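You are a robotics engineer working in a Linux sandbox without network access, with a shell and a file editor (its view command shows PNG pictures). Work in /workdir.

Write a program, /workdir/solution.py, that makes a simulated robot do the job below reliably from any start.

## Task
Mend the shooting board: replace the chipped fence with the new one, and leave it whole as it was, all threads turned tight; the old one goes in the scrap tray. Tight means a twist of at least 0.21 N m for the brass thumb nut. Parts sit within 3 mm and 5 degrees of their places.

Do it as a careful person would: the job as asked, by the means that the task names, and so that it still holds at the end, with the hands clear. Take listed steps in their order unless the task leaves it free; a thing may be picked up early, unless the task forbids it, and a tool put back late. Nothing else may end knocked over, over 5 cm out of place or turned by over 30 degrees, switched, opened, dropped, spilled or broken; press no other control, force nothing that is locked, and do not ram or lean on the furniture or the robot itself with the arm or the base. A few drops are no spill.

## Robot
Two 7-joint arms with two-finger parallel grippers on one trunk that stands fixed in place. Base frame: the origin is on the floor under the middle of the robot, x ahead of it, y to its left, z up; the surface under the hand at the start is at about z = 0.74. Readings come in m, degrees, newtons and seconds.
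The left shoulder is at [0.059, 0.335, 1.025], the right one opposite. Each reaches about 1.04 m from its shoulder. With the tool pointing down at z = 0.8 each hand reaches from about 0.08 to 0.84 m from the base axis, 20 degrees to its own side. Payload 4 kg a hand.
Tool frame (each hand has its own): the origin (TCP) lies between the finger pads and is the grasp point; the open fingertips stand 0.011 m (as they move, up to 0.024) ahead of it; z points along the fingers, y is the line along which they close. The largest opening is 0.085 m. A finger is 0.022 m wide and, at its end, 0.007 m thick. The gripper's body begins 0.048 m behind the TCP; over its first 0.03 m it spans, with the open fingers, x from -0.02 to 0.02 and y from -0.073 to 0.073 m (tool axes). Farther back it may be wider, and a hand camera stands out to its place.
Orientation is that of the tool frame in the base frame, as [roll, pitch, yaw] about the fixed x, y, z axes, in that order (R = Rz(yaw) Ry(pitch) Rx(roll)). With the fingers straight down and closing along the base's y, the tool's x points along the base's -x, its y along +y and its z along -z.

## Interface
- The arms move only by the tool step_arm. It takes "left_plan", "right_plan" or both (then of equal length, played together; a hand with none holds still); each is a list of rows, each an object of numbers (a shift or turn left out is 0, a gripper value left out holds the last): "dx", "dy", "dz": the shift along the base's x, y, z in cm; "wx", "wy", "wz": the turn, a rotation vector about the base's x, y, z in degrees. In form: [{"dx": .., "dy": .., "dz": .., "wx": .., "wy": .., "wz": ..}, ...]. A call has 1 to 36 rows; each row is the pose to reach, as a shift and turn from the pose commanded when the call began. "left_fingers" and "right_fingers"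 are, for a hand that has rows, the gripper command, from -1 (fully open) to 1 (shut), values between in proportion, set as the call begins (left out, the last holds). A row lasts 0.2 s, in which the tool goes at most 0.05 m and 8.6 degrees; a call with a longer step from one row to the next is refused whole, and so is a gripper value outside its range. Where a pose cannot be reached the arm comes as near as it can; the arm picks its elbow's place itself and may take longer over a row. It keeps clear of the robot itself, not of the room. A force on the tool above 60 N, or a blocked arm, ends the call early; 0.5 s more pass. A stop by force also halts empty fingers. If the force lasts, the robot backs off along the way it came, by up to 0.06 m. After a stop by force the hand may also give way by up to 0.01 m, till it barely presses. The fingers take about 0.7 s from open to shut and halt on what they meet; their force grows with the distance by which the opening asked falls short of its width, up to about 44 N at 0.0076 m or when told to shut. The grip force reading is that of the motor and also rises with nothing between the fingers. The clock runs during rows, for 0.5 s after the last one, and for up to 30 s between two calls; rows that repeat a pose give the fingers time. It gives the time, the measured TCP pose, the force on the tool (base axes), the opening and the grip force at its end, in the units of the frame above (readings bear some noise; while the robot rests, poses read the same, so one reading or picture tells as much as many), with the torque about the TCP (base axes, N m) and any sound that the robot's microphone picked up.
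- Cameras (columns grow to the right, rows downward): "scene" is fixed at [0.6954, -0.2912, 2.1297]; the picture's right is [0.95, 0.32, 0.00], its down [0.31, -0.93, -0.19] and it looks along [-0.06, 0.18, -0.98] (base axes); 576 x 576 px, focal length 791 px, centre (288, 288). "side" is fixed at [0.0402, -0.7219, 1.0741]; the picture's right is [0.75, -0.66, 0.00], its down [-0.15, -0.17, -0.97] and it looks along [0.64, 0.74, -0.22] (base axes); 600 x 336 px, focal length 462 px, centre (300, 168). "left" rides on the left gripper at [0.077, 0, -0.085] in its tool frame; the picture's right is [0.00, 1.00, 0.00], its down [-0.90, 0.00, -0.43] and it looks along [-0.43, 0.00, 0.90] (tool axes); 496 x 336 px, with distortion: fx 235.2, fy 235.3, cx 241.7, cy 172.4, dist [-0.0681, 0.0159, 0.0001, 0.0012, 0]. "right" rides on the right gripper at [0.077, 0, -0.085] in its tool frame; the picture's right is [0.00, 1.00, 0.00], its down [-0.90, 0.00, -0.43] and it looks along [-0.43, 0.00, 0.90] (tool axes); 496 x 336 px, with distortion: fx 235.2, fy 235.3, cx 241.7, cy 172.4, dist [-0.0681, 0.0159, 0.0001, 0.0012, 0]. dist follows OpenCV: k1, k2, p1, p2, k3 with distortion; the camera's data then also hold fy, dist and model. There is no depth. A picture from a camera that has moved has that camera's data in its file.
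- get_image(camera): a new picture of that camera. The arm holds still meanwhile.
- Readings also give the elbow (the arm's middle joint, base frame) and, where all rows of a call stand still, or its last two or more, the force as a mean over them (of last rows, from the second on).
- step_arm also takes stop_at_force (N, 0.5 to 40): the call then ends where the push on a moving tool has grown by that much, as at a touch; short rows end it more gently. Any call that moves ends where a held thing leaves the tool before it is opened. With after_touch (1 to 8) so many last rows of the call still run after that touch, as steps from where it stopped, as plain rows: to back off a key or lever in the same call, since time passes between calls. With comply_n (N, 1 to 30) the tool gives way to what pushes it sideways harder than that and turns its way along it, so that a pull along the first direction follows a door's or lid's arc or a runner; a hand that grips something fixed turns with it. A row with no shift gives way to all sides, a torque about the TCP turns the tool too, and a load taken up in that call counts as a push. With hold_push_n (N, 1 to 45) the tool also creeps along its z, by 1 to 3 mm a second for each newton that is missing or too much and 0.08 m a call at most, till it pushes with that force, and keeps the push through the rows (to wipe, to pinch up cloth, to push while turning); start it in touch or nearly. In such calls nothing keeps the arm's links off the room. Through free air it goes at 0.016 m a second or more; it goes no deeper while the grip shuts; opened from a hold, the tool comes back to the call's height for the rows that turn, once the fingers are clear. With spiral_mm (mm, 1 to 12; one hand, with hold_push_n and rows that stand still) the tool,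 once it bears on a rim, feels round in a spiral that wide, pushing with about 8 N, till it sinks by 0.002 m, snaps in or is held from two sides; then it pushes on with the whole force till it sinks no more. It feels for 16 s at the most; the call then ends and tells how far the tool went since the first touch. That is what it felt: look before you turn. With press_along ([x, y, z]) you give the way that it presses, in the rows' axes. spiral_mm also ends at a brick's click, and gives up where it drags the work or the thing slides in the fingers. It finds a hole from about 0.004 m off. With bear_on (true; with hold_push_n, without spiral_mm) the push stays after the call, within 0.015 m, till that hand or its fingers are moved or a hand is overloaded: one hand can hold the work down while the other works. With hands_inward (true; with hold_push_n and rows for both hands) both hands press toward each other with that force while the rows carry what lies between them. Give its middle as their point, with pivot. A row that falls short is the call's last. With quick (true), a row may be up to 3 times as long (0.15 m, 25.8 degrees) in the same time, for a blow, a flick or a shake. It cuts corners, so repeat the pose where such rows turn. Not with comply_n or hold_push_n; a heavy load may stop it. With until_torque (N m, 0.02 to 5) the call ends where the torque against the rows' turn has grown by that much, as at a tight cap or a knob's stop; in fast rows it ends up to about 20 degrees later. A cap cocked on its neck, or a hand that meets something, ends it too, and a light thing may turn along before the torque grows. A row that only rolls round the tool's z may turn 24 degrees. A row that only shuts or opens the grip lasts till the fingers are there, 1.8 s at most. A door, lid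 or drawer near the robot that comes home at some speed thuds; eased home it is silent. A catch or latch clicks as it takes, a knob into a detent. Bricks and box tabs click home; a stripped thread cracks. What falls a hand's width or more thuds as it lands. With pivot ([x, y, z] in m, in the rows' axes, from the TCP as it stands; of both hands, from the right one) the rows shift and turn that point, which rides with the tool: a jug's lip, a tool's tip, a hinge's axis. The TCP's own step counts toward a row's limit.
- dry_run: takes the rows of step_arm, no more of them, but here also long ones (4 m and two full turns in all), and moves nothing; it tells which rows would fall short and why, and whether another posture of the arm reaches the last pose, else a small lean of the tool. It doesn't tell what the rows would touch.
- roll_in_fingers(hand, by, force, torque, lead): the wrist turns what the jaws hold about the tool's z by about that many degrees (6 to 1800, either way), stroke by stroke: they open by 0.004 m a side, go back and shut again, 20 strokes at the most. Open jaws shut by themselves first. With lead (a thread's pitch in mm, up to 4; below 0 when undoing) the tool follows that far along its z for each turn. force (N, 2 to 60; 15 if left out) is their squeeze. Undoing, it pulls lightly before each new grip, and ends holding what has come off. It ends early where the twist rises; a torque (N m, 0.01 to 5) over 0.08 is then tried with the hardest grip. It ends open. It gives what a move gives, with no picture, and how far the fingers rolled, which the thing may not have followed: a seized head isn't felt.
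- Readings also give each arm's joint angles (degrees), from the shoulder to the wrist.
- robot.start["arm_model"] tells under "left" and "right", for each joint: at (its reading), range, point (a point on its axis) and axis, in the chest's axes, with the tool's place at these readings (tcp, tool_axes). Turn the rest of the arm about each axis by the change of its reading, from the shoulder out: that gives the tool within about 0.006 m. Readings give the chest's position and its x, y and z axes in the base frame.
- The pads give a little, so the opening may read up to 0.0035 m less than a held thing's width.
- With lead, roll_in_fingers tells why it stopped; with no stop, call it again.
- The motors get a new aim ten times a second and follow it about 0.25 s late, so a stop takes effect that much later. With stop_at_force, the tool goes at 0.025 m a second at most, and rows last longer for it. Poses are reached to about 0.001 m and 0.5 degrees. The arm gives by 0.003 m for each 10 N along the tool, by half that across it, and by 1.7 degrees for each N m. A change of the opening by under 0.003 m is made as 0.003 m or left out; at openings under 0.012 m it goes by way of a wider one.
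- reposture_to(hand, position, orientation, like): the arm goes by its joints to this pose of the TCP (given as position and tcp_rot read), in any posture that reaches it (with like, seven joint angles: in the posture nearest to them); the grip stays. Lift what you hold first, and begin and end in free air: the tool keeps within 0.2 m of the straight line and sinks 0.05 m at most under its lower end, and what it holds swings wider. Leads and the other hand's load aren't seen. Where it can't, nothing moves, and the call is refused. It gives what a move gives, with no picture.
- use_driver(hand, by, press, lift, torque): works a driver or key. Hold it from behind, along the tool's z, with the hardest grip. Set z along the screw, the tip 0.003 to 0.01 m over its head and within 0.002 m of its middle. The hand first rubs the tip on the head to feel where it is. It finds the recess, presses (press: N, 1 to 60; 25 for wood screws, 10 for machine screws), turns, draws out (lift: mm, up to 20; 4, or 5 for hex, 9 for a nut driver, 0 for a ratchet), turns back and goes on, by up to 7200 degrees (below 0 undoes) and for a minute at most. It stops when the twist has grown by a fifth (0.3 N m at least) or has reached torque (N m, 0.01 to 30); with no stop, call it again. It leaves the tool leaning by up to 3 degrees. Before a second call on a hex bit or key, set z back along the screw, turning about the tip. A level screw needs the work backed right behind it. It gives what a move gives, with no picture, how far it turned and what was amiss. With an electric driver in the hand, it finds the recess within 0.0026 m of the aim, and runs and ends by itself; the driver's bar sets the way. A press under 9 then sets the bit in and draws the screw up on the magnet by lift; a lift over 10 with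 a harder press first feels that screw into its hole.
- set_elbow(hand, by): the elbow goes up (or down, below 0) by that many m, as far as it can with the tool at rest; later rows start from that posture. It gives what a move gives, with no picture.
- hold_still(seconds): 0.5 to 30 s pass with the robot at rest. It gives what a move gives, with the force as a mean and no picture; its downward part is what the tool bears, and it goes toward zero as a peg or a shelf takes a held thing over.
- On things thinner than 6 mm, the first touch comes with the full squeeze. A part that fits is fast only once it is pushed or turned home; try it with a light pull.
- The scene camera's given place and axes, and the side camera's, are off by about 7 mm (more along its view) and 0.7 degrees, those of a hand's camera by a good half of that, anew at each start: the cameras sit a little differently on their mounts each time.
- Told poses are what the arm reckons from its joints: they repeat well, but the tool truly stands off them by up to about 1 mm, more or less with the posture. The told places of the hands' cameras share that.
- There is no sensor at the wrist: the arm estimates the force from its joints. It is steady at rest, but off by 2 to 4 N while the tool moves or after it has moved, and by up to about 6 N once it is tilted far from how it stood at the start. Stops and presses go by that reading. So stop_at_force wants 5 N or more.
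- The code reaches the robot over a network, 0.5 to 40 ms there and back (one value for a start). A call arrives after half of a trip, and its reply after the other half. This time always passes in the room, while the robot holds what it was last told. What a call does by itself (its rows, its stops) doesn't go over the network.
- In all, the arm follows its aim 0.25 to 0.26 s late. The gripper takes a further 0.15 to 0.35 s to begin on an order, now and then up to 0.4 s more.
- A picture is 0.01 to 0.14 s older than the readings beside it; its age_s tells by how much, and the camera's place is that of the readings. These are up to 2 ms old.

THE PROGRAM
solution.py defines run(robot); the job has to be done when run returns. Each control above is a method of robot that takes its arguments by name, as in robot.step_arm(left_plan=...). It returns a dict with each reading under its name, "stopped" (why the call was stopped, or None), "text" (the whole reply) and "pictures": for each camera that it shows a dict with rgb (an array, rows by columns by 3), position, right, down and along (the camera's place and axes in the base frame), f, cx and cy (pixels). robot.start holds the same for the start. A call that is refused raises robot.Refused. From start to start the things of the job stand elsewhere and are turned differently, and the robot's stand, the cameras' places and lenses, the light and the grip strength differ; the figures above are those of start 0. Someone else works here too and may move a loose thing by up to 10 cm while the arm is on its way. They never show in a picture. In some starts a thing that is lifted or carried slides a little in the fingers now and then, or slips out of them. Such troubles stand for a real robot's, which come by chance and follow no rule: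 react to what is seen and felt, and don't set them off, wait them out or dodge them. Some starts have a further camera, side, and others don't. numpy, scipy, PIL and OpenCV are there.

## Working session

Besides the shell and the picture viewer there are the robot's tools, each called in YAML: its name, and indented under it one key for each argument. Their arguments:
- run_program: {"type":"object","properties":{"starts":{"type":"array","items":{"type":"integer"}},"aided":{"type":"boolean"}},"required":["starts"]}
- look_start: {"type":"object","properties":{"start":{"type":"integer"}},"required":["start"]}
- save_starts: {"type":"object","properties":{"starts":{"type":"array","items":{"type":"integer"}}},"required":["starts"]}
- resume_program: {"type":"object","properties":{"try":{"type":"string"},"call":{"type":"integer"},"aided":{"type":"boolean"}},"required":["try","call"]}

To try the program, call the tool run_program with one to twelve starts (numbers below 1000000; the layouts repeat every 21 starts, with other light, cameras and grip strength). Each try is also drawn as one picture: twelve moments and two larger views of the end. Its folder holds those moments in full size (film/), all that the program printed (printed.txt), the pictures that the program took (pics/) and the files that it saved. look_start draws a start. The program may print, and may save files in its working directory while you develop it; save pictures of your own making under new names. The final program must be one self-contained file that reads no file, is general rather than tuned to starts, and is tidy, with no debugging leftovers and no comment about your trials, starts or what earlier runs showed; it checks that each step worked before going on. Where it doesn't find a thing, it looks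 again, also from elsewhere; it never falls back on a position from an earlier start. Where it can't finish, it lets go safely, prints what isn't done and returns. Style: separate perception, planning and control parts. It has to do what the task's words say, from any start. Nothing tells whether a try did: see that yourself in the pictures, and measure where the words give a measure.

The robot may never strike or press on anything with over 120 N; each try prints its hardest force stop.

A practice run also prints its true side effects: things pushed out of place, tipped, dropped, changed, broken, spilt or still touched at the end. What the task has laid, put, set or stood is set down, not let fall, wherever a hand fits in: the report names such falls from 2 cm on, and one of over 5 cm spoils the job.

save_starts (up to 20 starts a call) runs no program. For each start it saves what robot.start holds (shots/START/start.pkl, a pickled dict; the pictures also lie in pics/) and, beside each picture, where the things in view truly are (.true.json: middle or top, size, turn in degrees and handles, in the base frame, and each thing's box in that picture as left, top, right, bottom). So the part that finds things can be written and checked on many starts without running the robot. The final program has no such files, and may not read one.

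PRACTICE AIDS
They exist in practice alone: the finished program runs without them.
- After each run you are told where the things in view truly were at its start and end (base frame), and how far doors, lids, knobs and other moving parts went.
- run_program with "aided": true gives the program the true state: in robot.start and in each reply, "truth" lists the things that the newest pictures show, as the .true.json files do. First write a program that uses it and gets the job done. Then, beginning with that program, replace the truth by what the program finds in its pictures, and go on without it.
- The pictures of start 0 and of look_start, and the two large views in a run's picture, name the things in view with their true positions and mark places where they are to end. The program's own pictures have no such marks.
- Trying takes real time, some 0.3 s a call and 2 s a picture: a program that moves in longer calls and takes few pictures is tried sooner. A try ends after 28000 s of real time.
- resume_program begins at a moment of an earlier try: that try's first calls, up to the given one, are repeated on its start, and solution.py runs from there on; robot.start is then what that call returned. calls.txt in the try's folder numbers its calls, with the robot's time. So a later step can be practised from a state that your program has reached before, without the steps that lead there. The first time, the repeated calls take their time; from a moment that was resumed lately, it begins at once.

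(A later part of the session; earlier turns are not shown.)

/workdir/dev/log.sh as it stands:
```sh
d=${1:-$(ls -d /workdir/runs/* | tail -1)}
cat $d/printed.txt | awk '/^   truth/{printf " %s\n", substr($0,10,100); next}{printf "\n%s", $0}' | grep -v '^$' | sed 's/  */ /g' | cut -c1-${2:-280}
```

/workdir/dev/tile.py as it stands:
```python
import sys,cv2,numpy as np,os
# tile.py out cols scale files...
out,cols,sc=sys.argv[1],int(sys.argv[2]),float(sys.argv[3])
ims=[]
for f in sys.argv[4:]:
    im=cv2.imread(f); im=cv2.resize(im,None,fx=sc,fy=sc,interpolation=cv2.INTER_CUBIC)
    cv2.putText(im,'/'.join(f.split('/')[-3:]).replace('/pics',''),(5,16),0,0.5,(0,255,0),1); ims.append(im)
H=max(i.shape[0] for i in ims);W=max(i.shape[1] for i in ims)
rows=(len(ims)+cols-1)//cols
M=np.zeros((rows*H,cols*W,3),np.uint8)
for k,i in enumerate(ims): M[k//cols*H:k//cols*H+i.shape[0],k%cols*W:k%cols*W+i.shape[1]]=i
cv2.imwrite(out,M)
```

View /workdir/out/a.png

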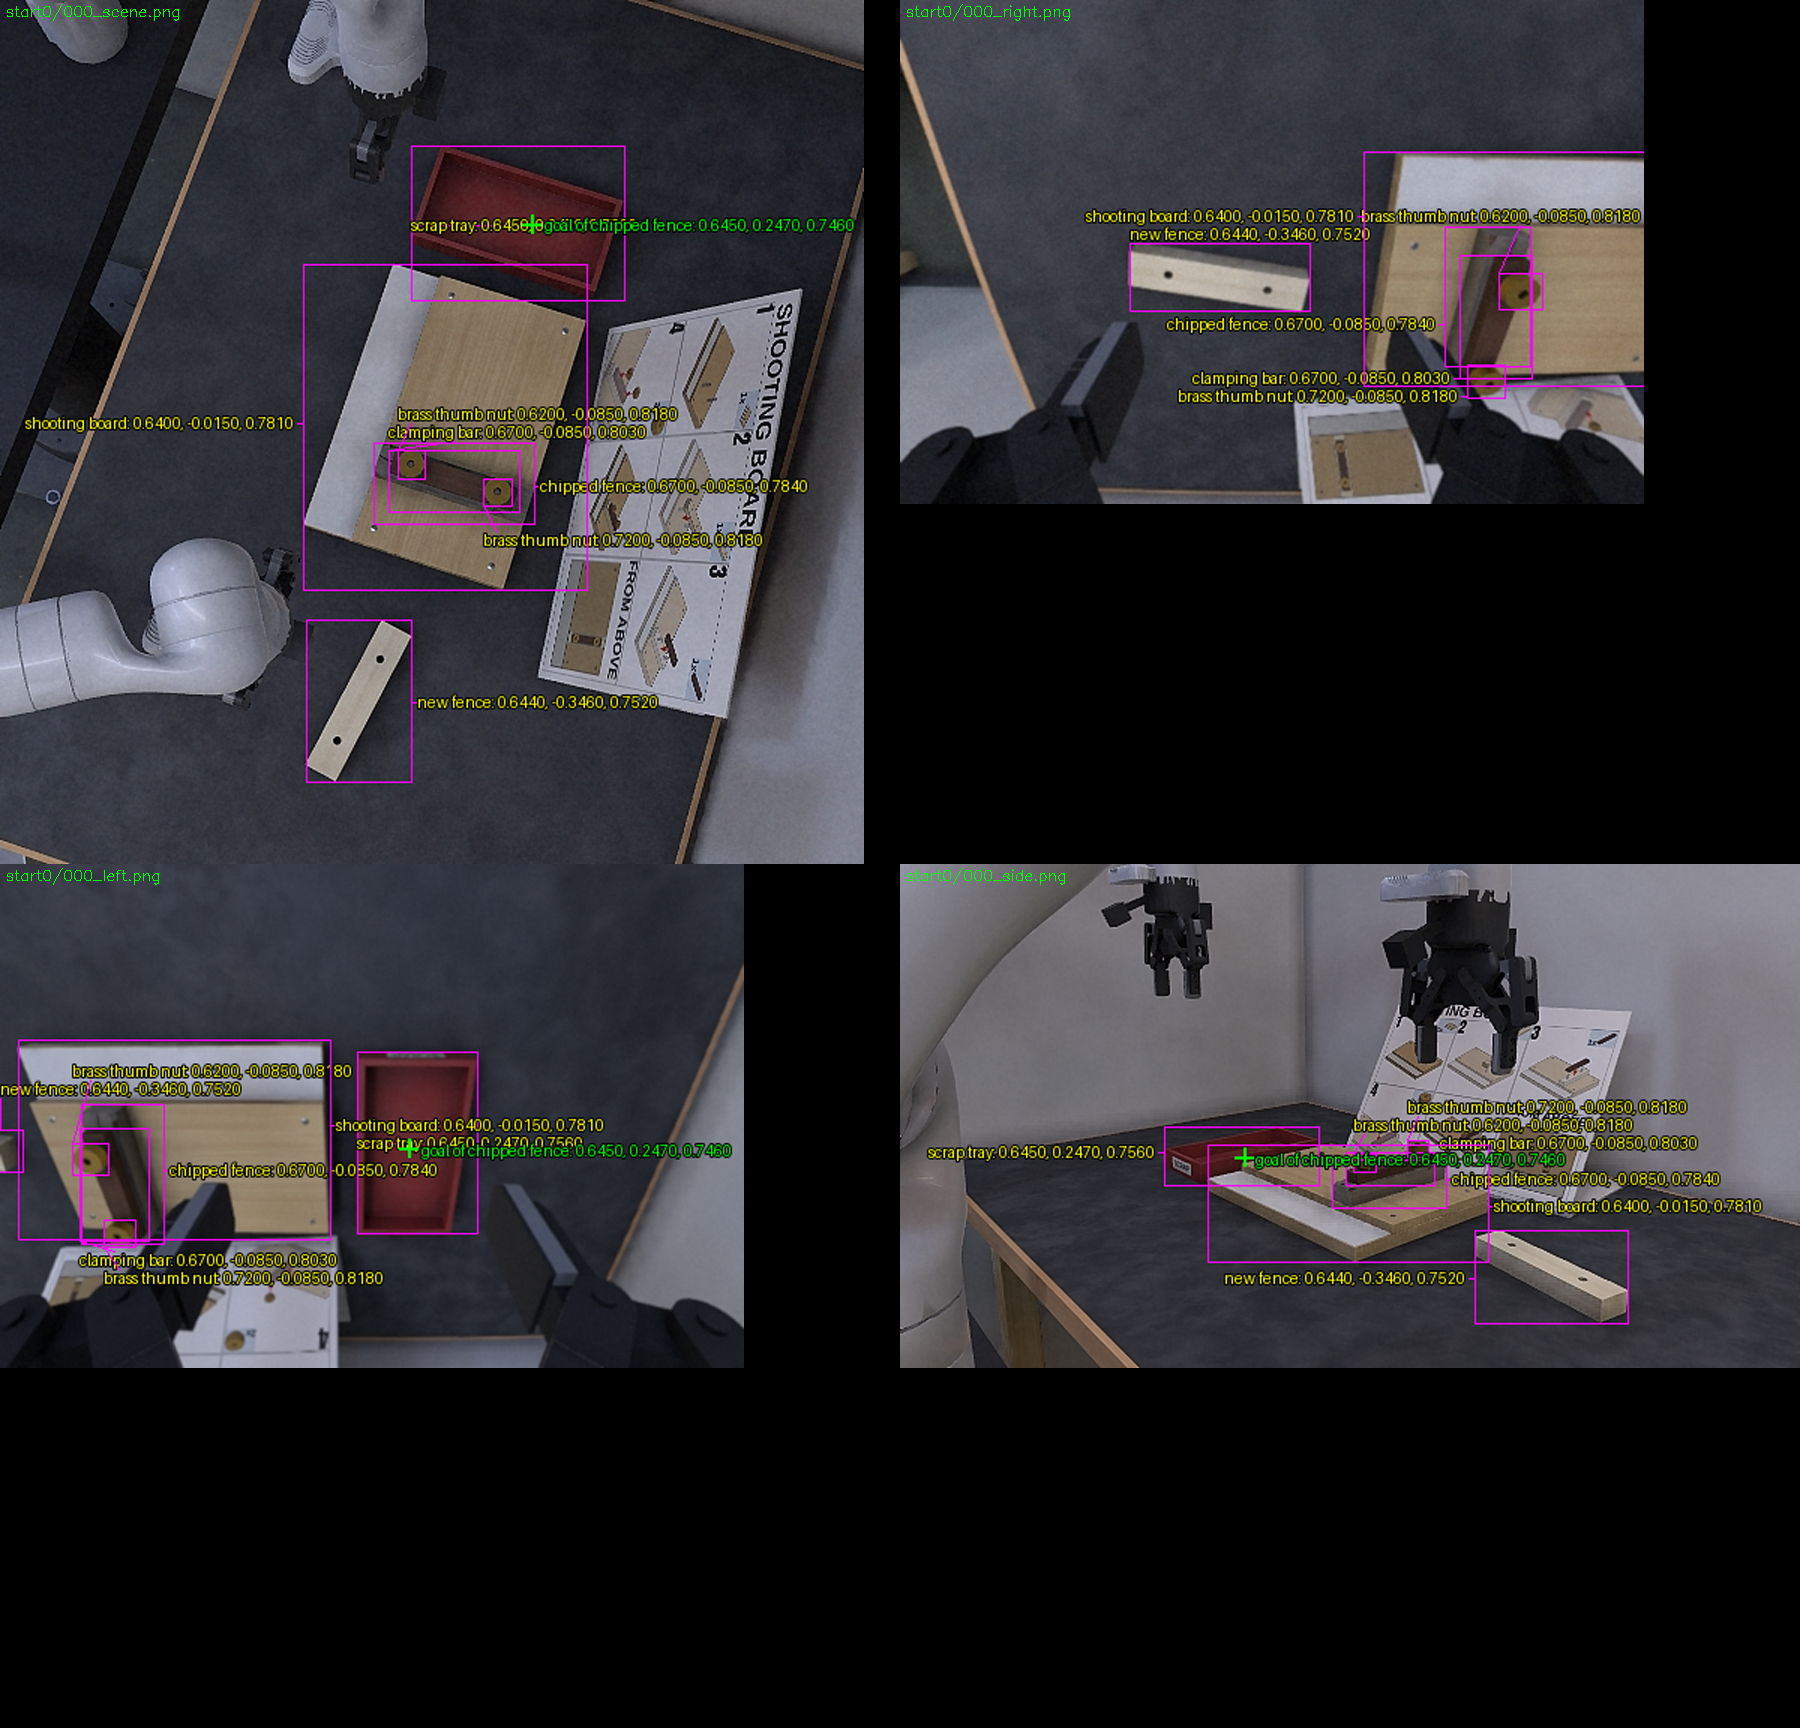

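```bash
cd /workdir && ls runs/007_start3/pics/*.png | tr '\n' ' '; echo; ls runs/008_start3/pics/*.png | tr '\n' ' '; echo; ls runs/009_start3/pics/*.png| tr '\n' ' '; R=runs/007_start3/pics; python3 dev/tile.py out/a.png 3 1.3 $R/147_right.png $R/163_right.png $R/227_right.png $R/233_right.png $R/237_right.png $R/246_right.png $R/250_right.png $R/256_right.png $R/260_right.png $R/262_right.png $R/281_right.png $R/283_right.png
```

```text
runs/007_start3/pics/147_right.png runs/007_start3/pics/151_right.png runs/007_start3/pics/155_right.png runs/007_start3/pics/157_right.png runs/007_start3/pics/159_right.png runs/007_start3/pics/161_right.png runs/007_start3/pics/163_right.png runs/007_start3/pics/166_right.png runs/007_start3/pics/169_right.png runs/007_start3/pics/175_right.png runs/007_start3/pics/181_right.png runs/007_start3/pics/187_right.png runs/007_start3/pics/193_right.png runs/007_start3/pics/199_right.png runs/007_start3/pics/205_right.png runs/007_start3/pics/210_right.png runs/007_start3/pics/216_right.png runs/007_start3/pics/222_right.png runs/007_start3/pics/224_right.png runs/007_start3/pics/227_right.png runs/007_start3/pics/231_right.png runs/007_start3/pics/233_right.png runs/007_start3/pics/235_right.png runs/007_start3/pics/237_right.png runs/007_start3/pics/239_right.png runs/007_start3/pics/242_right.png runs/007_start3/pics/244_right.png runs/007_start3/pics/246_right.png runs/007_start3/pics/248_right.png runs/007_start3/pics/250_right.png runs/007_start3/pics/254_right.png runs/007_start3/pics/256_right.png runs/007_start3/pics/258_right.png runs/007_start3/pics/260_right.png runs/007_start3/pics/262_right.png runs/007_start3/pics/265_right.png runs/007_start3/pics/267_right.png runs/007_start3/pics/269_right.png runs/007_start3/pics/271_right.png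 runs/007_start3/pics/275_right.png runs/007_start3/pics/277_right.png runs/007_start3/pics/279_right.png runs/007_start3/pics/281_right.png runs/007_start3/pics/283_right.png runs/007_start3/pics/285_right.png runs/007_start3/pics/288_right.png runs/007_start3/pics/289_scene.png runs/007_start3/pics/290_side.png 
runs/008_start3/pics/291_side.png runs/008_start3/pics/294_right.png runs/008_start3/pics/296_right.png runs/008_start3/pics/298_right.png runs/008_start3/pics/300_right.png runs/008_start3/pics/302_right.png runs/008_start3/pics/306_right.png runs/008_start3/pics/310_right.png runs/008_start3/pics/314_right.png runs/008_start3/pics/318_right.png runs/008_start3/pics/322_right.png runs/008_start3/pics/326_right.png runs/008_start3/pics/330_right.png runs/008_start3/pics/334_right.png runs/008_start3/pics/336_right.png runs/008_start3/pics/338_right.png runs/008_start3/pics/342_right.png runs/008_start3/pics/345_right.png runs/008_start3/pics/347_right.png runs/008_start3/pics/349_right.png runs/008_start3/pics/351_right.png runs/008_start3/pics/356_right.png runs/008_start3/pics/359_right.png runs/008_start3/pics/362_right.png runs/008_start3/pics/366_right.png runs/008_start3/pics/370_right.png runs/008_start3/pics/374_right.png runs/008_start3/pics/378_right.png runs/008_start3/pics/383_right.png runs/008_start3/pics/385_right.png runs/008_start3/pics/387_right.png runs/008_start3/pics/391_right.png runs/008_start3/pics/393_right.png runs/008_start3/pics/397_right.png runs/008_start3/pics/399_right.png runs/008_start3/pics/404_right.png runs/008_start3/pics/406_right.png 
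runs/009_start3/pics/304_right.png runs/009_start3/pics/309_right.png runs/009_start3/pics/320_right.png runs/009_start3/pics/326_right.png runs/009_start3/pics/333_right.png runs/009_start3/pics/339_right.png runs/009_start3/pics/345_right.png runs/009_start3/pics/352_right.png runs/009_start3/pics/354_right.png runs/009_start3/pics/356_right.png runs/009_start3/pics/360_right.png runs/009_start3/pics/363_right.png runs/009_start3/pics/370_right.png runs/009_start3/pics/372_right.png runs/009_start3/pics/374_right.png runs/009_start3/pics/378_right.png runs/009_start3/pics/381_right.png runs/009_start3/pics/384_right.png runs/009_start3/pics/388_right.png runs/009_start3/pics/393_right.png runs/009_start3/pics/397_right.png runs/009_start3/pics/401_right.png runs/009_start3/pics/403_right.png runs/009_start3/pics/405_right.png runs/009_start3/pics/409_right.png runs/009_start3/pics/411_right.png runs/009_start3/pics/415_right.png runs/009_start3/pics/417_right.png runs/009_start3/pics/422_right.png runs/009_start3/pics/424_right.png 
```

View /workdir/out/a.png

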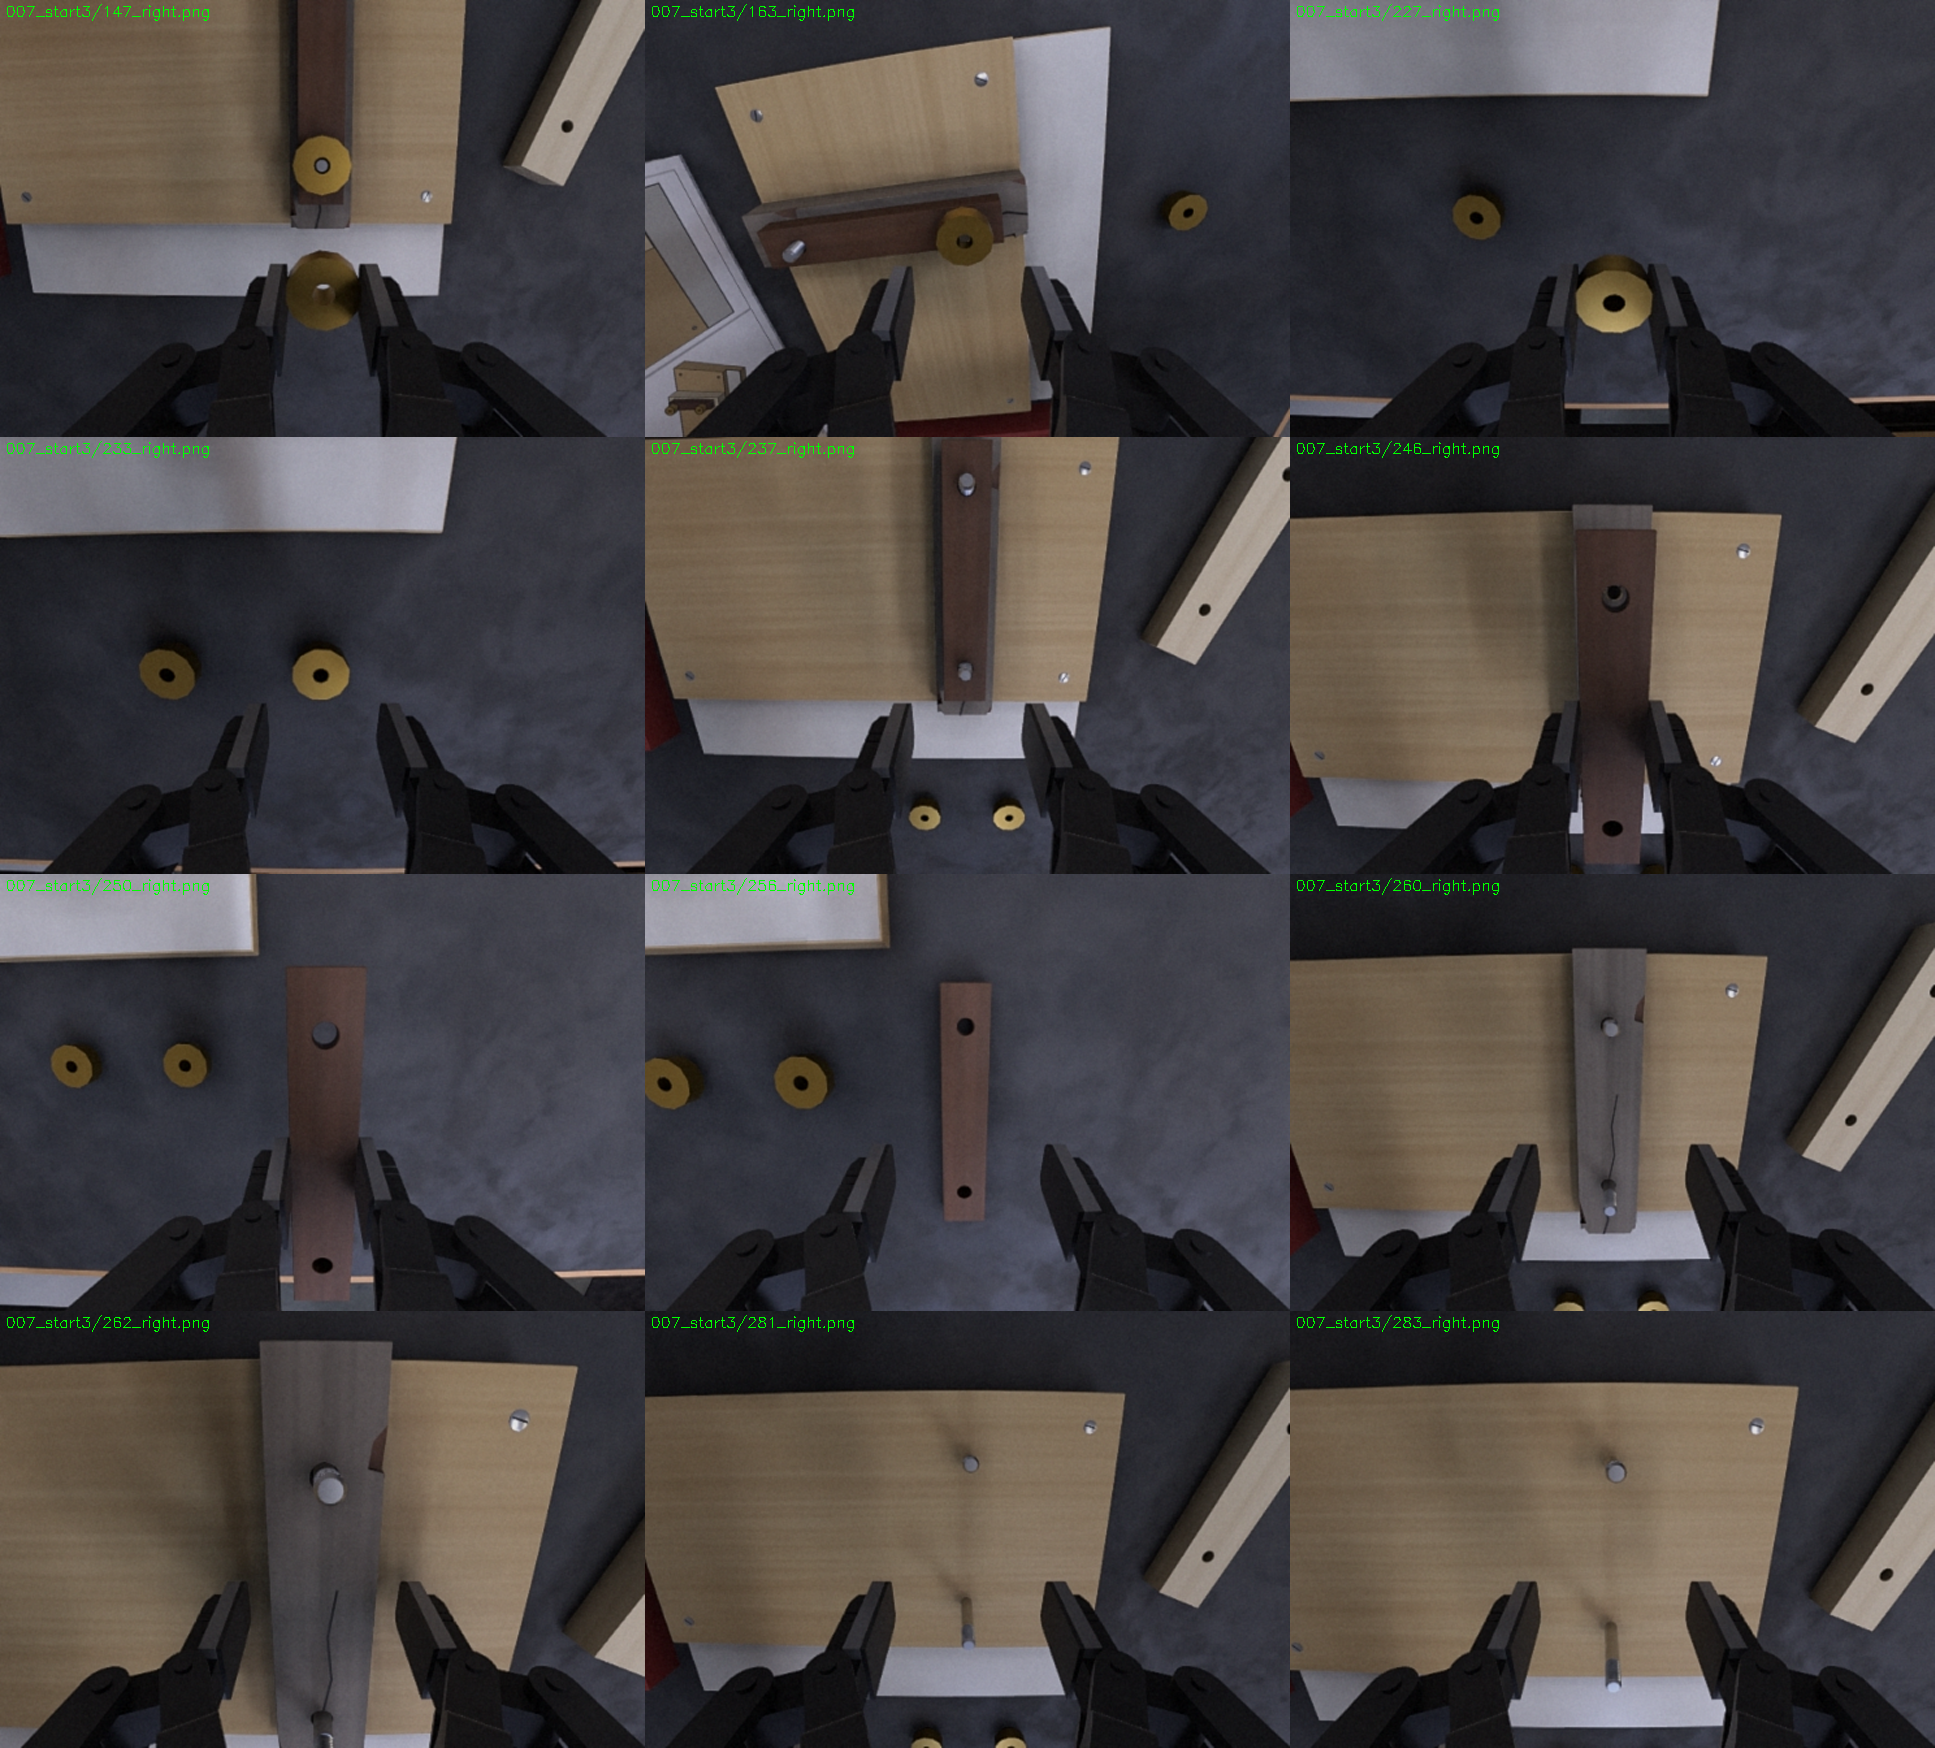

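```bash
cd /workdir && grep -n '' runs/007_start3/calls.txt | sed -n '205,235p' | cut -c1-200; sh dev/log.sh runs/007_start3 | sed -n '45,80p'
```

```text
205:205 370.4 s step_arm
206:206 370.4 s get_image
207:207 373.2 s step_arm
208:208 373.2 s get_image
209:209 374.0 s step_arm
210:210 374.1 s get_image
211:211 376.4 s step_arm
212:212 376.4 s get_image
213:213 377.6 s step_arm
214:214 379.0 s step_arm
215:215 380.4 s step_arm
216:216 380.4 s get_image
217:217 381.3 s step_arm
218:218 381.3 s get_image
219:219 382.2 s step_arm
220:220 382.2 s get_image
221:221 384.2 s step_arm
222:222 384.2 s get_image
223:223 385.8 s step_arm
224:224 385.8 s get_image
225:225 387.6 s step_arm
226:226 387.6 s get_image
227:227 391.5 s step_arm
228:228 391.6 s get_image
229:229 392.4 s step_arm
230:230 392.4 s get_image
231:231 394.4 s step_arm
232:232 394.4 s get_image
233:233 395.5 s step_arm
234:234 397.2 s step_arm
235:235 398.5 s step_arm
open t335.0 p [0.6698, -0.0856, 0.8436] e [-0.2 -0.6 -0.9] [-0. 0.1 -0.1] F [-0.6, 0.8, -0.1] T [-0.05, -0.14, 0.09] o 0.0399 0.0 q [ 34 60 34 50 -30 77 135] 
back t339.6 p [0.6696, -0.0854, 0.8442] e [-0.4 -0.4 -0.3] [-0. -0.3 -0.1] F [-0.1, 1.2, -0.1] T [-0.06, 0.18, -0.08] o 0.0399 0.1 q [ 43 70 71 52 -62 88 -93] 
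grip t340.9 p [0.6698, -0.0855, 0.8441] e [-0.2 -0.5 -0.4] [-0. -0.3 0. ] F [1.1, 1.3, 1.3] T [-0.1, 0.12, -0.07] o 0.029 32.3 q [ 43 70 71 52 -62 88 -93] 
turn t348.2 p [0.67, -0.0857, 0.8443] e [ 0. -0.7 -1. ] [ 0. -0.1 0. ] F [1.0, -0.4, -0.3] T [-0.02, -0.02, 0.04] o 0.029 32.3 q [ 34 60 36 50 -32 77 136] [([0.67, -0.085, 0.826], 155.0, 0), ([0.5, -0.049, 0.748], 96.0, 0)]
lift t350.1 p [0.6695, -0.0851, 0.8645] e [-0.5 -0.1 -0.8] [ 0.1 -0.1 0. ] F [-0.4, 0.7, -0.4] T [0.04, -0.16, -0.05] o 0.029 32.7 q [ 34 59 36 49 -31 79 135] [([0.669, -0.085, 0.846], 155.0, 0), ([0.5, -0.049, 0.748], 96.0, 0)]
move t354.5 p [0.6695, -0.0863, 0.875] e [-0.5 -1.3 -1. ] [0.3 0. 0.1] F [0.3, 0.7, -0.6] T [-0.24, 0.04, 0.17] o 0.029 33.3 q [ 40 64 59 49 -51 87 0] 
move t356.8 p [0.5005, -0.1312, 0.8454] e [ 0.5 -1.2 -0.6] [ 0. -0.2 0.1] F [-0.6, 1.1, -0.3] T [-0.12, 0.11, -0.04] o 0.029 32.8 q [ 61 50 64 97 -50 66 18] [([0.5, -0.131, 0.827], 13.0, 0), ([0.5, -0.049, 0.748], 96.0, 0)]
move t357.8 p [0.4998, -0.131, 0.7746] e [-0.2 -1. -1.4] [ 0. -0.2 0. ] F [-0.2, 0.4, 0.4] T [0.06, 0.19, 0.0] o 0.029 33.3 q [ 58 56 59 100 -57 58 22] 
move t359.2 p [0.5005, -0.1302, 0.7666] e [ 0.5 -0.2 5.6] [ 0. -0.2 0.1] F [-0.2, 0.7, -0.4] T [-0.04, -0.15, -0.02] o 0.029 32.8 q [ 58 57 58 100 -57 57 23] stopped in row 4 (right hand): the force on the tool changed by as much as was asked; the commanded pose now lies on the r
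open t360.3 p [0.5005, -0.1302, 0.7666] e [0. 0. 0.] [-0.1 -0. -0. ] F [-0.4, 0.8, -0.5] T [-0.01, -0.2, -0.01] o 0.0452 0.0 q [ 58 57 58 100 -57 57 23] [([0.5, -0.13, 0.748], 13.0, 0), ([0.5, -0.049, 0.748], 96.0, 0)]
move t361.4 p [0.4996, -0.1304, 0.8161] e [-0.4 -0.4 0.1] [ 0.1 0.3 -0. ] F [0.7, -0.5, 0.6] T [0.01, 0.15, 0.13] o 0.0452 0.0 q [ 59 52 61 98 -51 62 19] [([0.5, -0.13, 0.748], 13.0, 0), ([0.5, -0.049, 0.748], 96.0, 0)]
move t363.1 p [0.4986, -0.1305, 0.885] e [-1.4 -0.5 -1. ] [ 0.1 0.3 -0. ] F [0.2, 0.2, -0.5] T [0.08, 0.01, -0.16] o 0.0452 0.1 q [ 62 47 66 94 -46 70 15] [([0.5, -0.13, 0.748], 13.0, 0), ([0.5, -0.049, 0.748], 96.0, 0)]
move t364.8 p [0.6664, -0.0859, 0.8953] e [-1.4 -0.9 -0.5] [0.2 0.3 0. ] F [0.5, 0.6, 0.1] T [-0.01, -0.01, 0.03] o 0.0452 0.0 q [ 47 59 62 61 -50 76 4] [([0.5, -0.13, 0.748], 13.0, 0), ([0.5, -0.049, 0.748], 96.0, 0)]
move t366.5 p [0.7168, -0.085, 0.8765] e [-1. 0. 0.7] [ 0.2 0.2 -0.1] F [-0.1, 0.7, 0.5] T [-0.14, 0.08, -0.15] o 0.0452 0.1 q [ 40 65 61 47 -52 80 0] [([0.5, -0.13, 0.748], 13.0, 0), ([0.5, -0.049, 0.748], 96.0, 0)]
move t367.8 p [0.7166, -0.0851, 0.8232] e [-1.2 -0.1 -0.1] [ 0.2 0.3 -0.1] F [0.3, 0.4, 0.6] T [0.03, 0.06, -0.24] o 0.0452 0.1 q [ 41 68 60 51 -55 75 2] [([0.72, -0.085, 0.803], -90.0, 0)]
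grip t370.4 p [0.717, -0.085, 0.8237] e [-0.8 0. 0.4] [0.2 0.2 0. ] F [0.2, 0.4, 0.2] T [0.08, -0.04, -0.24] o 0.0261 32.7 q [ 41 68 60 51 -55 75 2] [([0.72, -0.085, 0.803], -90.0, 0)]
lift t373.2 p [0.7171, -0.0853, 0.8635] e [-0.7 -0.3 0.2] [0.2 0.2 0. ] F [0.2, 1.8, -0.9] T [-0.32, 0.14, -0.18] o 0.0261 32.5 q [ 40 66 60 48 -53 79 0] [([0.72, -0.085, 0.843], -90.0, 0)]
move t374.0 p [0.7169, -0.0453, 0.8633] e [-0.9 -0.3 -0. ] [ 0.3 0.2 -0.1] F [0.4, 1.6, -1.0] T [-0.17, 0.09, -0.03] o 0.0261 33.0 q [ 40 67 59 41 -52 81 -6] [([0.72, -0.045, 0.843], -90.0, 0)]
move t376.4 p [0.4767, -0.2207, 0.8654] e [-1.1 -0.7 -0.4] [0.2 0.2 0. ] F [0.6, 2.7, -0.2] T [-0.29, 0.17, -0.04] o 0.0261 32.6 q [ 61 40 68 114 -50 51 33] [([0.48, -0.22, 0.845], -90.0, 0)]
move t377.6 p [0.4763, -0.2209, 0.7753] e [-1.5 -0.9 -0.5] [ 0.2 0.2 -0.1] F [-0.2, 0.3, 0.2] T [-0.2, 0.08, 0.03] o 0.0261 32.7 q [ 53 48 56 118 -66 41 45] 
move t379.0 p [0.4767, -0.2202, 0.768] e [-1.1 -0.2 7.2] [ 0.2 0.3 -0.1] F [-0.6, 1.2, 0.7] T [-0.22, 0.09, 0.04] o 0.0261 32.5 q [ 52 49 54 119 -67 40 46] stopped in row 4 (right hand): the force on the tool changed by as much as was asked; the commanded pose now lies on the row
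open t380.4 p [0.4767, -0.2202, 0.7681] e [0. 0. 0.1] [0. 0. 0.] F [-0.4, 0.7, 0.1] T [-0.19, 0.12, -0.02] o 0.0601 0.1 q [ 52 49 54 119 -67 40 46] [([0.48, -0.22, 0.747], -90.0, 0)]
move t381.3 p [0.4777, -0.2203, 0.8259] e [-0.1 -0.3 0.1] [-0.1 -0.1 -0.1] F [-0.2, 1.0, -0.4] T [-0.09, 0.08, 0.06] o 0.0601 0.0 q [ 57 43 63 117 -56 46 37] [([0.48, -0.22, 0.747], -90.0, 0)]
move t382.2 p [0.4776, -0.22, 0.8959] e [-0.2 0. 0.1] [-0.1 -0.1 -0. ] F [0.6, 1.6, -0.1] T [-0.18, 0.15, -0.13] o 0.0601 0.1 q [ 63 37 72 112 -45 54 29] [([0.48, -0.22, 0.747], -90.0, 0)]
move t384.2 p [0.7183, -0.0858, 0.8749] e [ 0.5 -0.8 -0.9] [-0.4 0.2 -0.2] F [-0.9, 1.3, 0.4] T [-0.27, -0.03, 0.03] o 0.0601 0.1 q [ 40 65 61 46 -52 81 -1] [([0.5, -0.13, 0.748], 13.0, 0), ([0.5, -0.049, 0.748], 96.0, 0)]
move t385.8 p [0.7177, -0.0857, 0.8021] e [-0.1 -0.7 -0.7] [-0.2 0. -0. ] F [0.3, 1.7, 0.1] T [-0.16, 0.09, -0.04] o 0.0601 0.1 q [ 40 69 58 52 -54 72 2] [([0.72, -0.085, 0.784], -90.0, 0)]
grip t387.6 p [0.7176, -0.0855, 0.8026] e [-0.2 -0.5 -0.2] [-0.1 0. -0. ] F [-0.9, 1.7, 0.0] T [-0.24, -0.07, 0.01] o 0.038 32.8 q [ 41 69 58 52 -54 72 2] [([0.72, -0.085, 0.784], -90.0, 0)]
lift t391.5 p [0.7182, -0.0851, 0.868] e [ 0.4 -0.1 0.2] [-0.2 -0.1 -0. ] F [-0.2, 0.9, -1.2] T [-0.11, -0.07, -0.02] o 0.038 32.9 q [ 40 65 60 47 -52 79 0] [([0.721, -0.085, 0.849], -90.0, 0)]
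move t392.4 p [0.7182, -0.045, 0.8675] e [ 0.4 0. -0.3] [-0.1 0. -0. ] F [0.6, -0.3, -1.1] T [-0.05, -0.04, -0.12] o 0.038 32.3 q [ 40 67 59 40 -51 82 -7] [([0.721, -0.044, 0.849], -90.0, 0)]
move t394.4 p [0.468, 0.0592, 0.8664] e [ 0.2 -0.8 0.6] [-0.2 -0.2 -0.1] F [0.4, 1.3, -1.2] T [-0.15, 0.26, -0.2] o 0.038 32.7 q [ 80 55 66 85 -49 66 -9] [([0.47, 0.059, 0.848], -90.0, 0)]
move t395.5 p [0.4686, 0.06, 0.7811] e [0.8 0. 0.3] [-0.1 -0.1 -0.1] F [0.5, 1.4, -0.8] T [-0.12, 0.03, -0.1] o 0.038 32.9 q [ 78 61 61 88 -56 57 -6] 
move t397.2 p [0.4681, 0.0598, 0.7708] e [ 0.3 -0.2 10. ] [-0.1 -0.1 -0. ] F [-0.2, 0.3, -0.1] T [-0.23, -0.1, -0.13] o 0.038 32.6 q [ 78 62 60 89 -57 56 -5] stopped in row 6 (right hand): the force on the tool changed by as much as was asked; the commanded pose now lies on the r
open t398.5 p [0.4681, 0.0598, 0.7708] e [0. 0. 0.] [0. 0. 0.] F [-0.2, 0.8, -0.2] T [-0.28, -0.03, -0.14] o 0.0601 0.0 q [ 78 62 60 89 -57 56 -5] [([0.47, 0.06, 0.752], -90.0, 0)]
move t399.4 p [0.4675, 0.0594, 0.8258] e [-0.3 -0.6 -0. ] [-0.1 -0.1 -0. ] F [-0.1, 0.8, -1.1] T [-0.1, -0.03, 0.04] o 0.0601 0.1 q [ 79 57 62 87 -51 61 -8] [([0.47, 0.06, 0.752], -90.0, 0)]
move t400.5 p [0.4676, 0.0596, 0.8964] e [-0.2 -0.4 0.6] [-0.1 -0.1 -0.1] F [0.0, 0.2, -1.7] T [-0.04, 0.08, 0.07] o 0.0601 0.1 q [ 80 52 68 83 -47 69 -11] [([0.47, 0.06, 0.752], -90.0, 0)]
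move t403.4 p [0.7173, -0.0838, 0.8768] e [-0.5 1.2 1. ] [-0.1 0. -0. ] F [1.3, -0.1, 0.2] T [0.07, 0.25, 0.14] o 0.0601 0.1 q [ 40 65 60 46 -51 80 -1] [([0.5, -0.13, 0.748], 13.0, 0), ([0.5, -0.049, 0.748], 96.0, 0)]
```

```bash
cd /workdir && sh dev/log.sh runs/009_start3 | tail -42; tail -45 runs/009_start3/calls.txt | cut -c1-150
```

```text
dith t521.1 p [0.7178, -0.0851, 0.8313] e [ 0. -0.1 -0. ] [-0.1 -0. 0.3] F [0.0, -1.7, 0.1] T [-0.09, 0.27, -0.03] o 0.0261 32.6 q [ 28 60 19 49 -15 65 -14] 
ins t522.5 p [0.7169, -0.0849, 0.8245] e [-0.9 0.1 8.7] [-0.1 -0.1 0.1] F [1.2, -0.9, 1.0] T [-0.03, 0.13, 0.0] o 0.0261 32.5 q [ 28 60 19 50 -15 64 -14] stopped in row 4 (right hand): the force on the tool changed [([0.719, -0.085, 0.803], -90.0, 0)]
open t523.7 p [0.7173, -0.0848, 0.8244] e [ 0.4 0.1 -0.1] [-0. 0. -0.] F [-0.1, 0.7, 0.1] T [-0.14, -0.07, 0.11] o 0.0449 0.1 q [ 28 60 19 50 -15 64 -14] [([0.719, -0.085, 0.803], -90.0, 0)]
move t524.6 p [0.7185, -0.0849, 0.8755] e [ 0.7 0.1 -0.3] [-0.1 -0.1 0.1] F [-0.2, 0.8, -0.6] T [-0.09, 0.02, -0.08] o 0.0449 0.0 q [ 28 58 19 45 -14 71 -15] [([0.719, -0.085, 0.803], -90.0, 0)]
move t526.4 p [0.498, -0.1298, 0.876] e [0.2 0.2 0.2] [ 0.1 -0.3 0.1] F [-1.1, 0.3, 1.4] T [0.1, -0.05, -0.01] o 0.0449 0.0 q [ 40 30 19 103 -9 41 -17] 
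move t528.1 p [0.4982, -0.1294, 0.7678] e [ 0.4 0.6 -0. ] [-0.1 -0. 0.1] F [-0.3, 0.7, 0.5] T [0.0, 0.03, 0.06] o 0.0449 0.2 q [ 37 42 15 107 -14 26 -14] 
grip t529.4 p [0.4979, -0.1297, 0.7683] e [0.1 0.3 0.5] [0.3 0.3 0.1] F [-2.1, 1.1, 2.4] T [-0.07, -0.16, 0.04] o 0.029 33.0 q [ 36 42 14 107 -15 26 -13] [([0.501, -0.129, 0.749], 14.0, 1), ([0.5, -0.049, 0.748], 96.0, 0)]
move t530.7 p [0.4982, -0.1299, 0.8612] e [0.4 0.1 0.4] [0.2 0.2 0.1] F [0.0, 0.8, -0.9] T [-0.09, 0.06, -0.15] o 0.029 32.9 q [ 39 32 18 103 -10 40 -16] 
move t532.2 p [0.6685, -0.0853, 0.8602] e [ 0.7 -0.3 -0.6] [0.2 0.3 0. ] F [-0.4, 1.4, -1.2] T [-0.3, -0.07, -0.09] o 0.029 33.0 q [ 31 52 18 62 -13 61 -15] [([0.671, -0.085, 0.841], 14.0, 1), ([0.5, -0.049, 0.748], 96.0, 0)]
offset 0.002 0
move t533.0 p [0.6703, -0.0849, 0.8547] e [ 0.5 0.1 -0.1] [0.2 0.2 0.1] F [0.5, 0.4, 0.4] T [-0.13, 0.26, 0.07] o 0.029 32.6 q [ 31 52 18 62 -14 60 -15] 
ins t534.6 p [0.6704, -0.0848, 0.8502] e [ 0.6 0.2 14.4] [0.2 0.2 0.1] F [-0.9, -0.4, 0.1] T [-0.03, 0.03, 0.11] o 0.029 32.7 q [ 31 52 18 62 -14 60 -15] stopped in row 5 (right hand): the force on the tool changed [([0.673, -0.084, 0.831], 14.0, 1), ([0.5, -0.049, 0.748], 96.0, 
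move t535.3 p [0.6704, -0.085, 0.855] e [ 0. -0.2 0. ] [0. 0. 0.] F [-0.5, -0.4, -0.5] T [-0.09, 0.05, 0.14] o 0.029 32.9 q [ 31 52 18 62 -13 60 -15] 
offset 0 0.002
move t536.2 p [0.6675, -0.0829, 0.8552] e [-0.3 0.1 0.4] [-0.2 -0.1 0.1] F [0.1, 0.8, -0.2] T [-0.04, -0.12, 0.05] o 0.029 32.9 q [ 32 52 18 63 -13 60 -15] 
ins t537.8 p [0.6674, -0.0831, 0.8503] e [-0.4 -0.1 14.5] [-0.2 -0.1 0.1] F [-0.8, 0.3, 1.0] T [0.06, -0.03, 0.07] o 0.029 33.3 q [ 32 52 18 63 -13 59 -15] stopped in row 5 (right hand): the force on the tool changed [([0.67, -0.083, 0.83], 14.0, 1), ([0.5, -0.049, 0.748], 96.0, 
move t538.5 p [0.6676, -0.0833, 0.8543] e [ 0.2 -0.2 -0.7] [0. 0. 0.] F [-0.9, -0.1, -0.1] T [-0.04, -0.13, -0.02] o 0.029 32.5 q [ 32 52 18 63 -13 60 -15] 
offset 0.0012 0
move t539.2 p [0.6693, -0.0847, 0.8539] e [ 0.3 0.3 -0.9] [-0.2 -0.1 0.1] F [-0.4, 0.1, -1.2] T [-0.1, -0.05, -0.03] o 0.029 32.2 q [ 32 52 18 63 -13 60 -15] 
ins t540.8 p [0.6695, -0.0843, 0.8502] e [ 0.5 0.7 14.4] [-0.2 -0.1 0.1] F [-0.8, 0.3, 1.3] T [-0.16, 0.01, -0.03] o 0.029 32.9 q [ 32 52 18 63 -13 59 -15] stopped in row 5 (right hand): the force on the tool changed [([0.672, -0.084, 0.831], 14.0, 1), ([0.5, -0.049, 0.748], 96.0
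move t541.5 p [0.669, -0.0845, 0.8555] e [-0.5 -0.2 0.5] [0. 0. 0.] F [0.5, 1.2, -1.3] T [-0.14, 0.1, -0.2] o 0.029 32.6 q [ 32 52 18 63 -13 60 -15] 
offset 0 0.0012
move t542.2 p [0.668, -0.0842, 0.8548] e [ 0.2 -0.4 -0. ] [ 0.5 -0.1 -0.4] F [0.2, 0.8, -0.6] T [0.03, 0.03, -0.11] o 0.029 32.7 q [ 31 52 18 63 -13 59 -15] 
ins t544.1 p [0.6672, -0.0855, 0.8456] e [-0.6 -1.7 9.8] [ 0.4 -0. -0.5] F [-2.4, -0.3, 0.4] T [-0.14, 0.0, -0.12] o 0.029 33.2 q [ 31 52 18 64 -13 58 -15] stopped in row 7 (right hand): the force on the tool changed [([0.67, -0.085, 0.826], 13.0, 0), ([0.5, -0.049, 0.748], 96.0,
move t544.9 p [0.6694, -0.082, 0.8602] e [2.2 3.5 5.2] [ 0.4 -0.7 0.3] F [0.8, -0.2, 1.7] T [0.23, 0.25, 0.14] o 0.029 31.9 q [ 31 51 18 63 -13 59 -15] 
offset 0 0
move t545.6 p [0.6679, -0.0837, 0.8546] e [ 0.1 1.3 -0.2] [0.1 0.3 0.1] F [0.5, 1.6, -0.8] T [-0.2, 0.09, -0.08] o 0.029 32.9 q [ 31 52 18 63 -13 60 -15] 
ins t547.2 p [0.6684, -0.0836, 0.8503] e [ 0.6 1.4 14.5] [0.1 0.3 0.1] F [-0.4, -0.2, 0.0] T [-0.08, 0.1, 0.11] o 0.029 33.0 q [ 31 52 18 63 -13 60 -15] stopped in row 5 (right hand): the force on the tool changed [([0.671, -0.083, 0.83], 14.0, 0), ([0.5, -0.049, 0.748], 96.0, 0)
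turn t548.7 p [0.6676, -0.0841, 0.8503] e [-0.7 -0.5 1. ] [-0.2 0.1 0.3] F [0.8, 2.0, 2.3] T [-0.42, 0.0, -0.08] o 0.029 32.6 q [ 37 56 29 57 -18 67 -54] [([0.67, -0.085, 0.831], -26.0, 1), ([0.5, -0.049, 0.748], 96.0, 0)]
open t549.8 p [0.6676, -0.0839, 0.8492] e [-0.7 -0.3 -0.1] [-0.2 0.1 0.3] F [-0.4, 0.6, 0.9] T [-0.17, -0.06, 0.09] o 0.0403 0.1 q [ 37 56 29 57 -18 67 -54] [([0.659, -0.231, 0.756], -137.0, 78), ([0.5, -0.049, 0.748], 96.0, 0)]
back t552.0 p [0.6694, -0.0883, 0.8488] e [-0.2 -1.1 -0.5] [ 0.6 -0.1 0.4] F [-0.6, 0.2, 0.0] T [-0.02, -0.04, -0.05] o 0.0403 0.0 q [ -2 66 -61 56 49 74 37] {'heard': 'thud'}
grip t553.4 p [0.669, -0.0874, 0.8487] e [-0.6 -0.2 -0.6] [ 0.2 -0.4 0.3] F [0.5, 1.0, 0.4] T [-0.04, 0.19, -0.08] o 0.0 24.1 q [ -2 66 -60 57 49 74 36] {'heard': 'thud, thud, thud'}
turn t556.9 p [0.668, -0.0835, 0.8484] e [-0.3 0.1 0.5] [-0.2 -0.2 0. ] F [0.7, 0.9, -0.1] T [-0.21, 0.12, 0.21] o 0.0 23.8 q [ 14 58 -31 56 36 71 -83] [([1.046, -0.708, 0.015], 8.0, 90), ([0.5, -0.049, 0.748], 96.0, 0)]
open t558.2 p [0.6682, -0.0832, 0.8473] e [-0.1 0.4 -0.6] [-0.2 -0.2 0.1] F [0.3, 1.1, -0.1] T [-0.18, 0.04, 0.08] o 0.0399 0.2 q [ 14 58 -31 56 36 71 -83] [([1.046, -0.708, 0.015], 8.0, 90), ([0.5, -0.049, 0.748], 96.0, 0)]
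back t560.9 p [0.6694, -0.0872, 0.8491] e [-0.2 -0. 0.2] [ 0.1 -0.1 0.6] F [-0.8, 0.1, -0.2] T [0.07, -0.06, -0.07] o 0.0399 0.1 q [ -2 67 -61 56 50 75 36] 
grip t562.2 p [0.6693, -0.087, 0.8491] e [-0.3 0.2 0.2] [ 0.1 -0.1 -0. ] F [0.1, 0.2, 0.4] T [-0.03, 0.03, -0.1] o 0.0 26.4 q [ -2 67 -61 56 50 75 36] 
turn t565.8 p [0.6676, -0.0832, 0.8467] e [-0.7 0.4 -0.8] [-0.1 -0.3 0. ] F [-0.1, 1.3, 0.3] T [-0.07, -0.01, 0.03] o 0.0 26.5 q [ 13 59 -33 56 38 71 -84] [([1.046, -0.708, 0.015], 8.0, 90), ([0.5, -0.049, 0.748], 96.0, 0)]
open t567.1 p [0.6677, -0.0834, 0.8478] e [-0.6 0.2 0.3] [-0.1 -0.3 0. ] F [0.1, 1.7, -0.1] T [-0.12, 0.01, 0.07] o 0.0399 0.1 q [ 13 59 -33 56 38 71 -84] [([1.046, -0.708, 0.015], 8.0, 90), ([0.5, -0.049, 0.748], 96.0, 0)]
back t569.8 p [0.6694, -0.0873, 0.8479] e [-0.2 -0.1 -0.6] [ 0.4 -0.2 0.2] F [-0.3, 1.0, 0.6] T [0.07, 0.08, -0.1] o 0.0399 0.0 q [ -3 68 -65 56 53 76 35] 
grip t571.1 p [0.6691, -0.0871, 0.8476] e [-0.5 0.1 -0.9] [ 0.4 -0.3 0.3] F [-0.3, 1.0, 0.3] T [0.03, 0.08, -0.09] o 0.0 26.7 q [ -3 68 -65 56 53 76 35] 
turn t574.6 p [0.668, -0.0846, 0.8468] e [-0.3 -1. -0.3] [-0.1 -0.2 0.1] F [0.4, 0.3, -0.4] T [0.02, -0.03, 0.07] o 0.0 26.7 q [ 11 60 -37 56 41 72 -85] [([1.046, -0.708, 0.015], 8.0, 90), ([0.5, -0.049, 0.748], 96.0, 0)]
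lift t576.0 p [0.6683, -0.0837, 0.8572] e [ 0. -0.1 0.1] [-0.1 -0.2 0.3] F [-0.1, 1.5, 0.2] T [-0.09, -0.04, -0.13] o 0.0 27.0 q [ 12 59 -37 55 41 74 -84] [([1.046, -0.708, 0.015], 8.0, 90), ([0.5, -0.049, 0.748], 96.0, 0)]
331 529.5 s get_image
332 530.7 s step_arm
333 532.2 s step_arm
334 532.3 s get_image
335 533.0 s step_arm
336 534.6 s step_arm
337 534.6 s get_image
338 535.3 s step_arm
339 536.2 s step_arm
340 537.8 s step_arm
341 537.8 s get_image
342 538.5 s step_arm
343 539.2 s step_arm
344 540.8 s step_arm
345 540.8 s get_image
346 541.5 s step_arm
347 542.2 s step_arm
348 544.1 s step_arm
349 544.1 s get_image
350 544.9 s step_arm
351 545.6 s step_arm
352 547.2 s step_arm
353 547.2 s get_image
354 548.7 s step_arm
355 548.7 s get_image
356 549.8 s step_arm
357 549.9 s get_image
358 552.0 s step_arm
359 553.4 s step_arm
360 556.9 s step_arm
361 556.9 s get_image
362 558.2 s step_arm
363 558.2 s get_image
364 560.9 s step_arm
365 562.2 s step_arm
366 565.8 s step_arm
367 565.8 s get_image
368 567.1 s step_arm
369 567.1 s get_image
370 569.8 s step_arm
371 571.1 s step_arm
372 574.6 s step_arm
373 574.6 s get_image
374 576.0 s step_arm
375 576.0 s get_image
```

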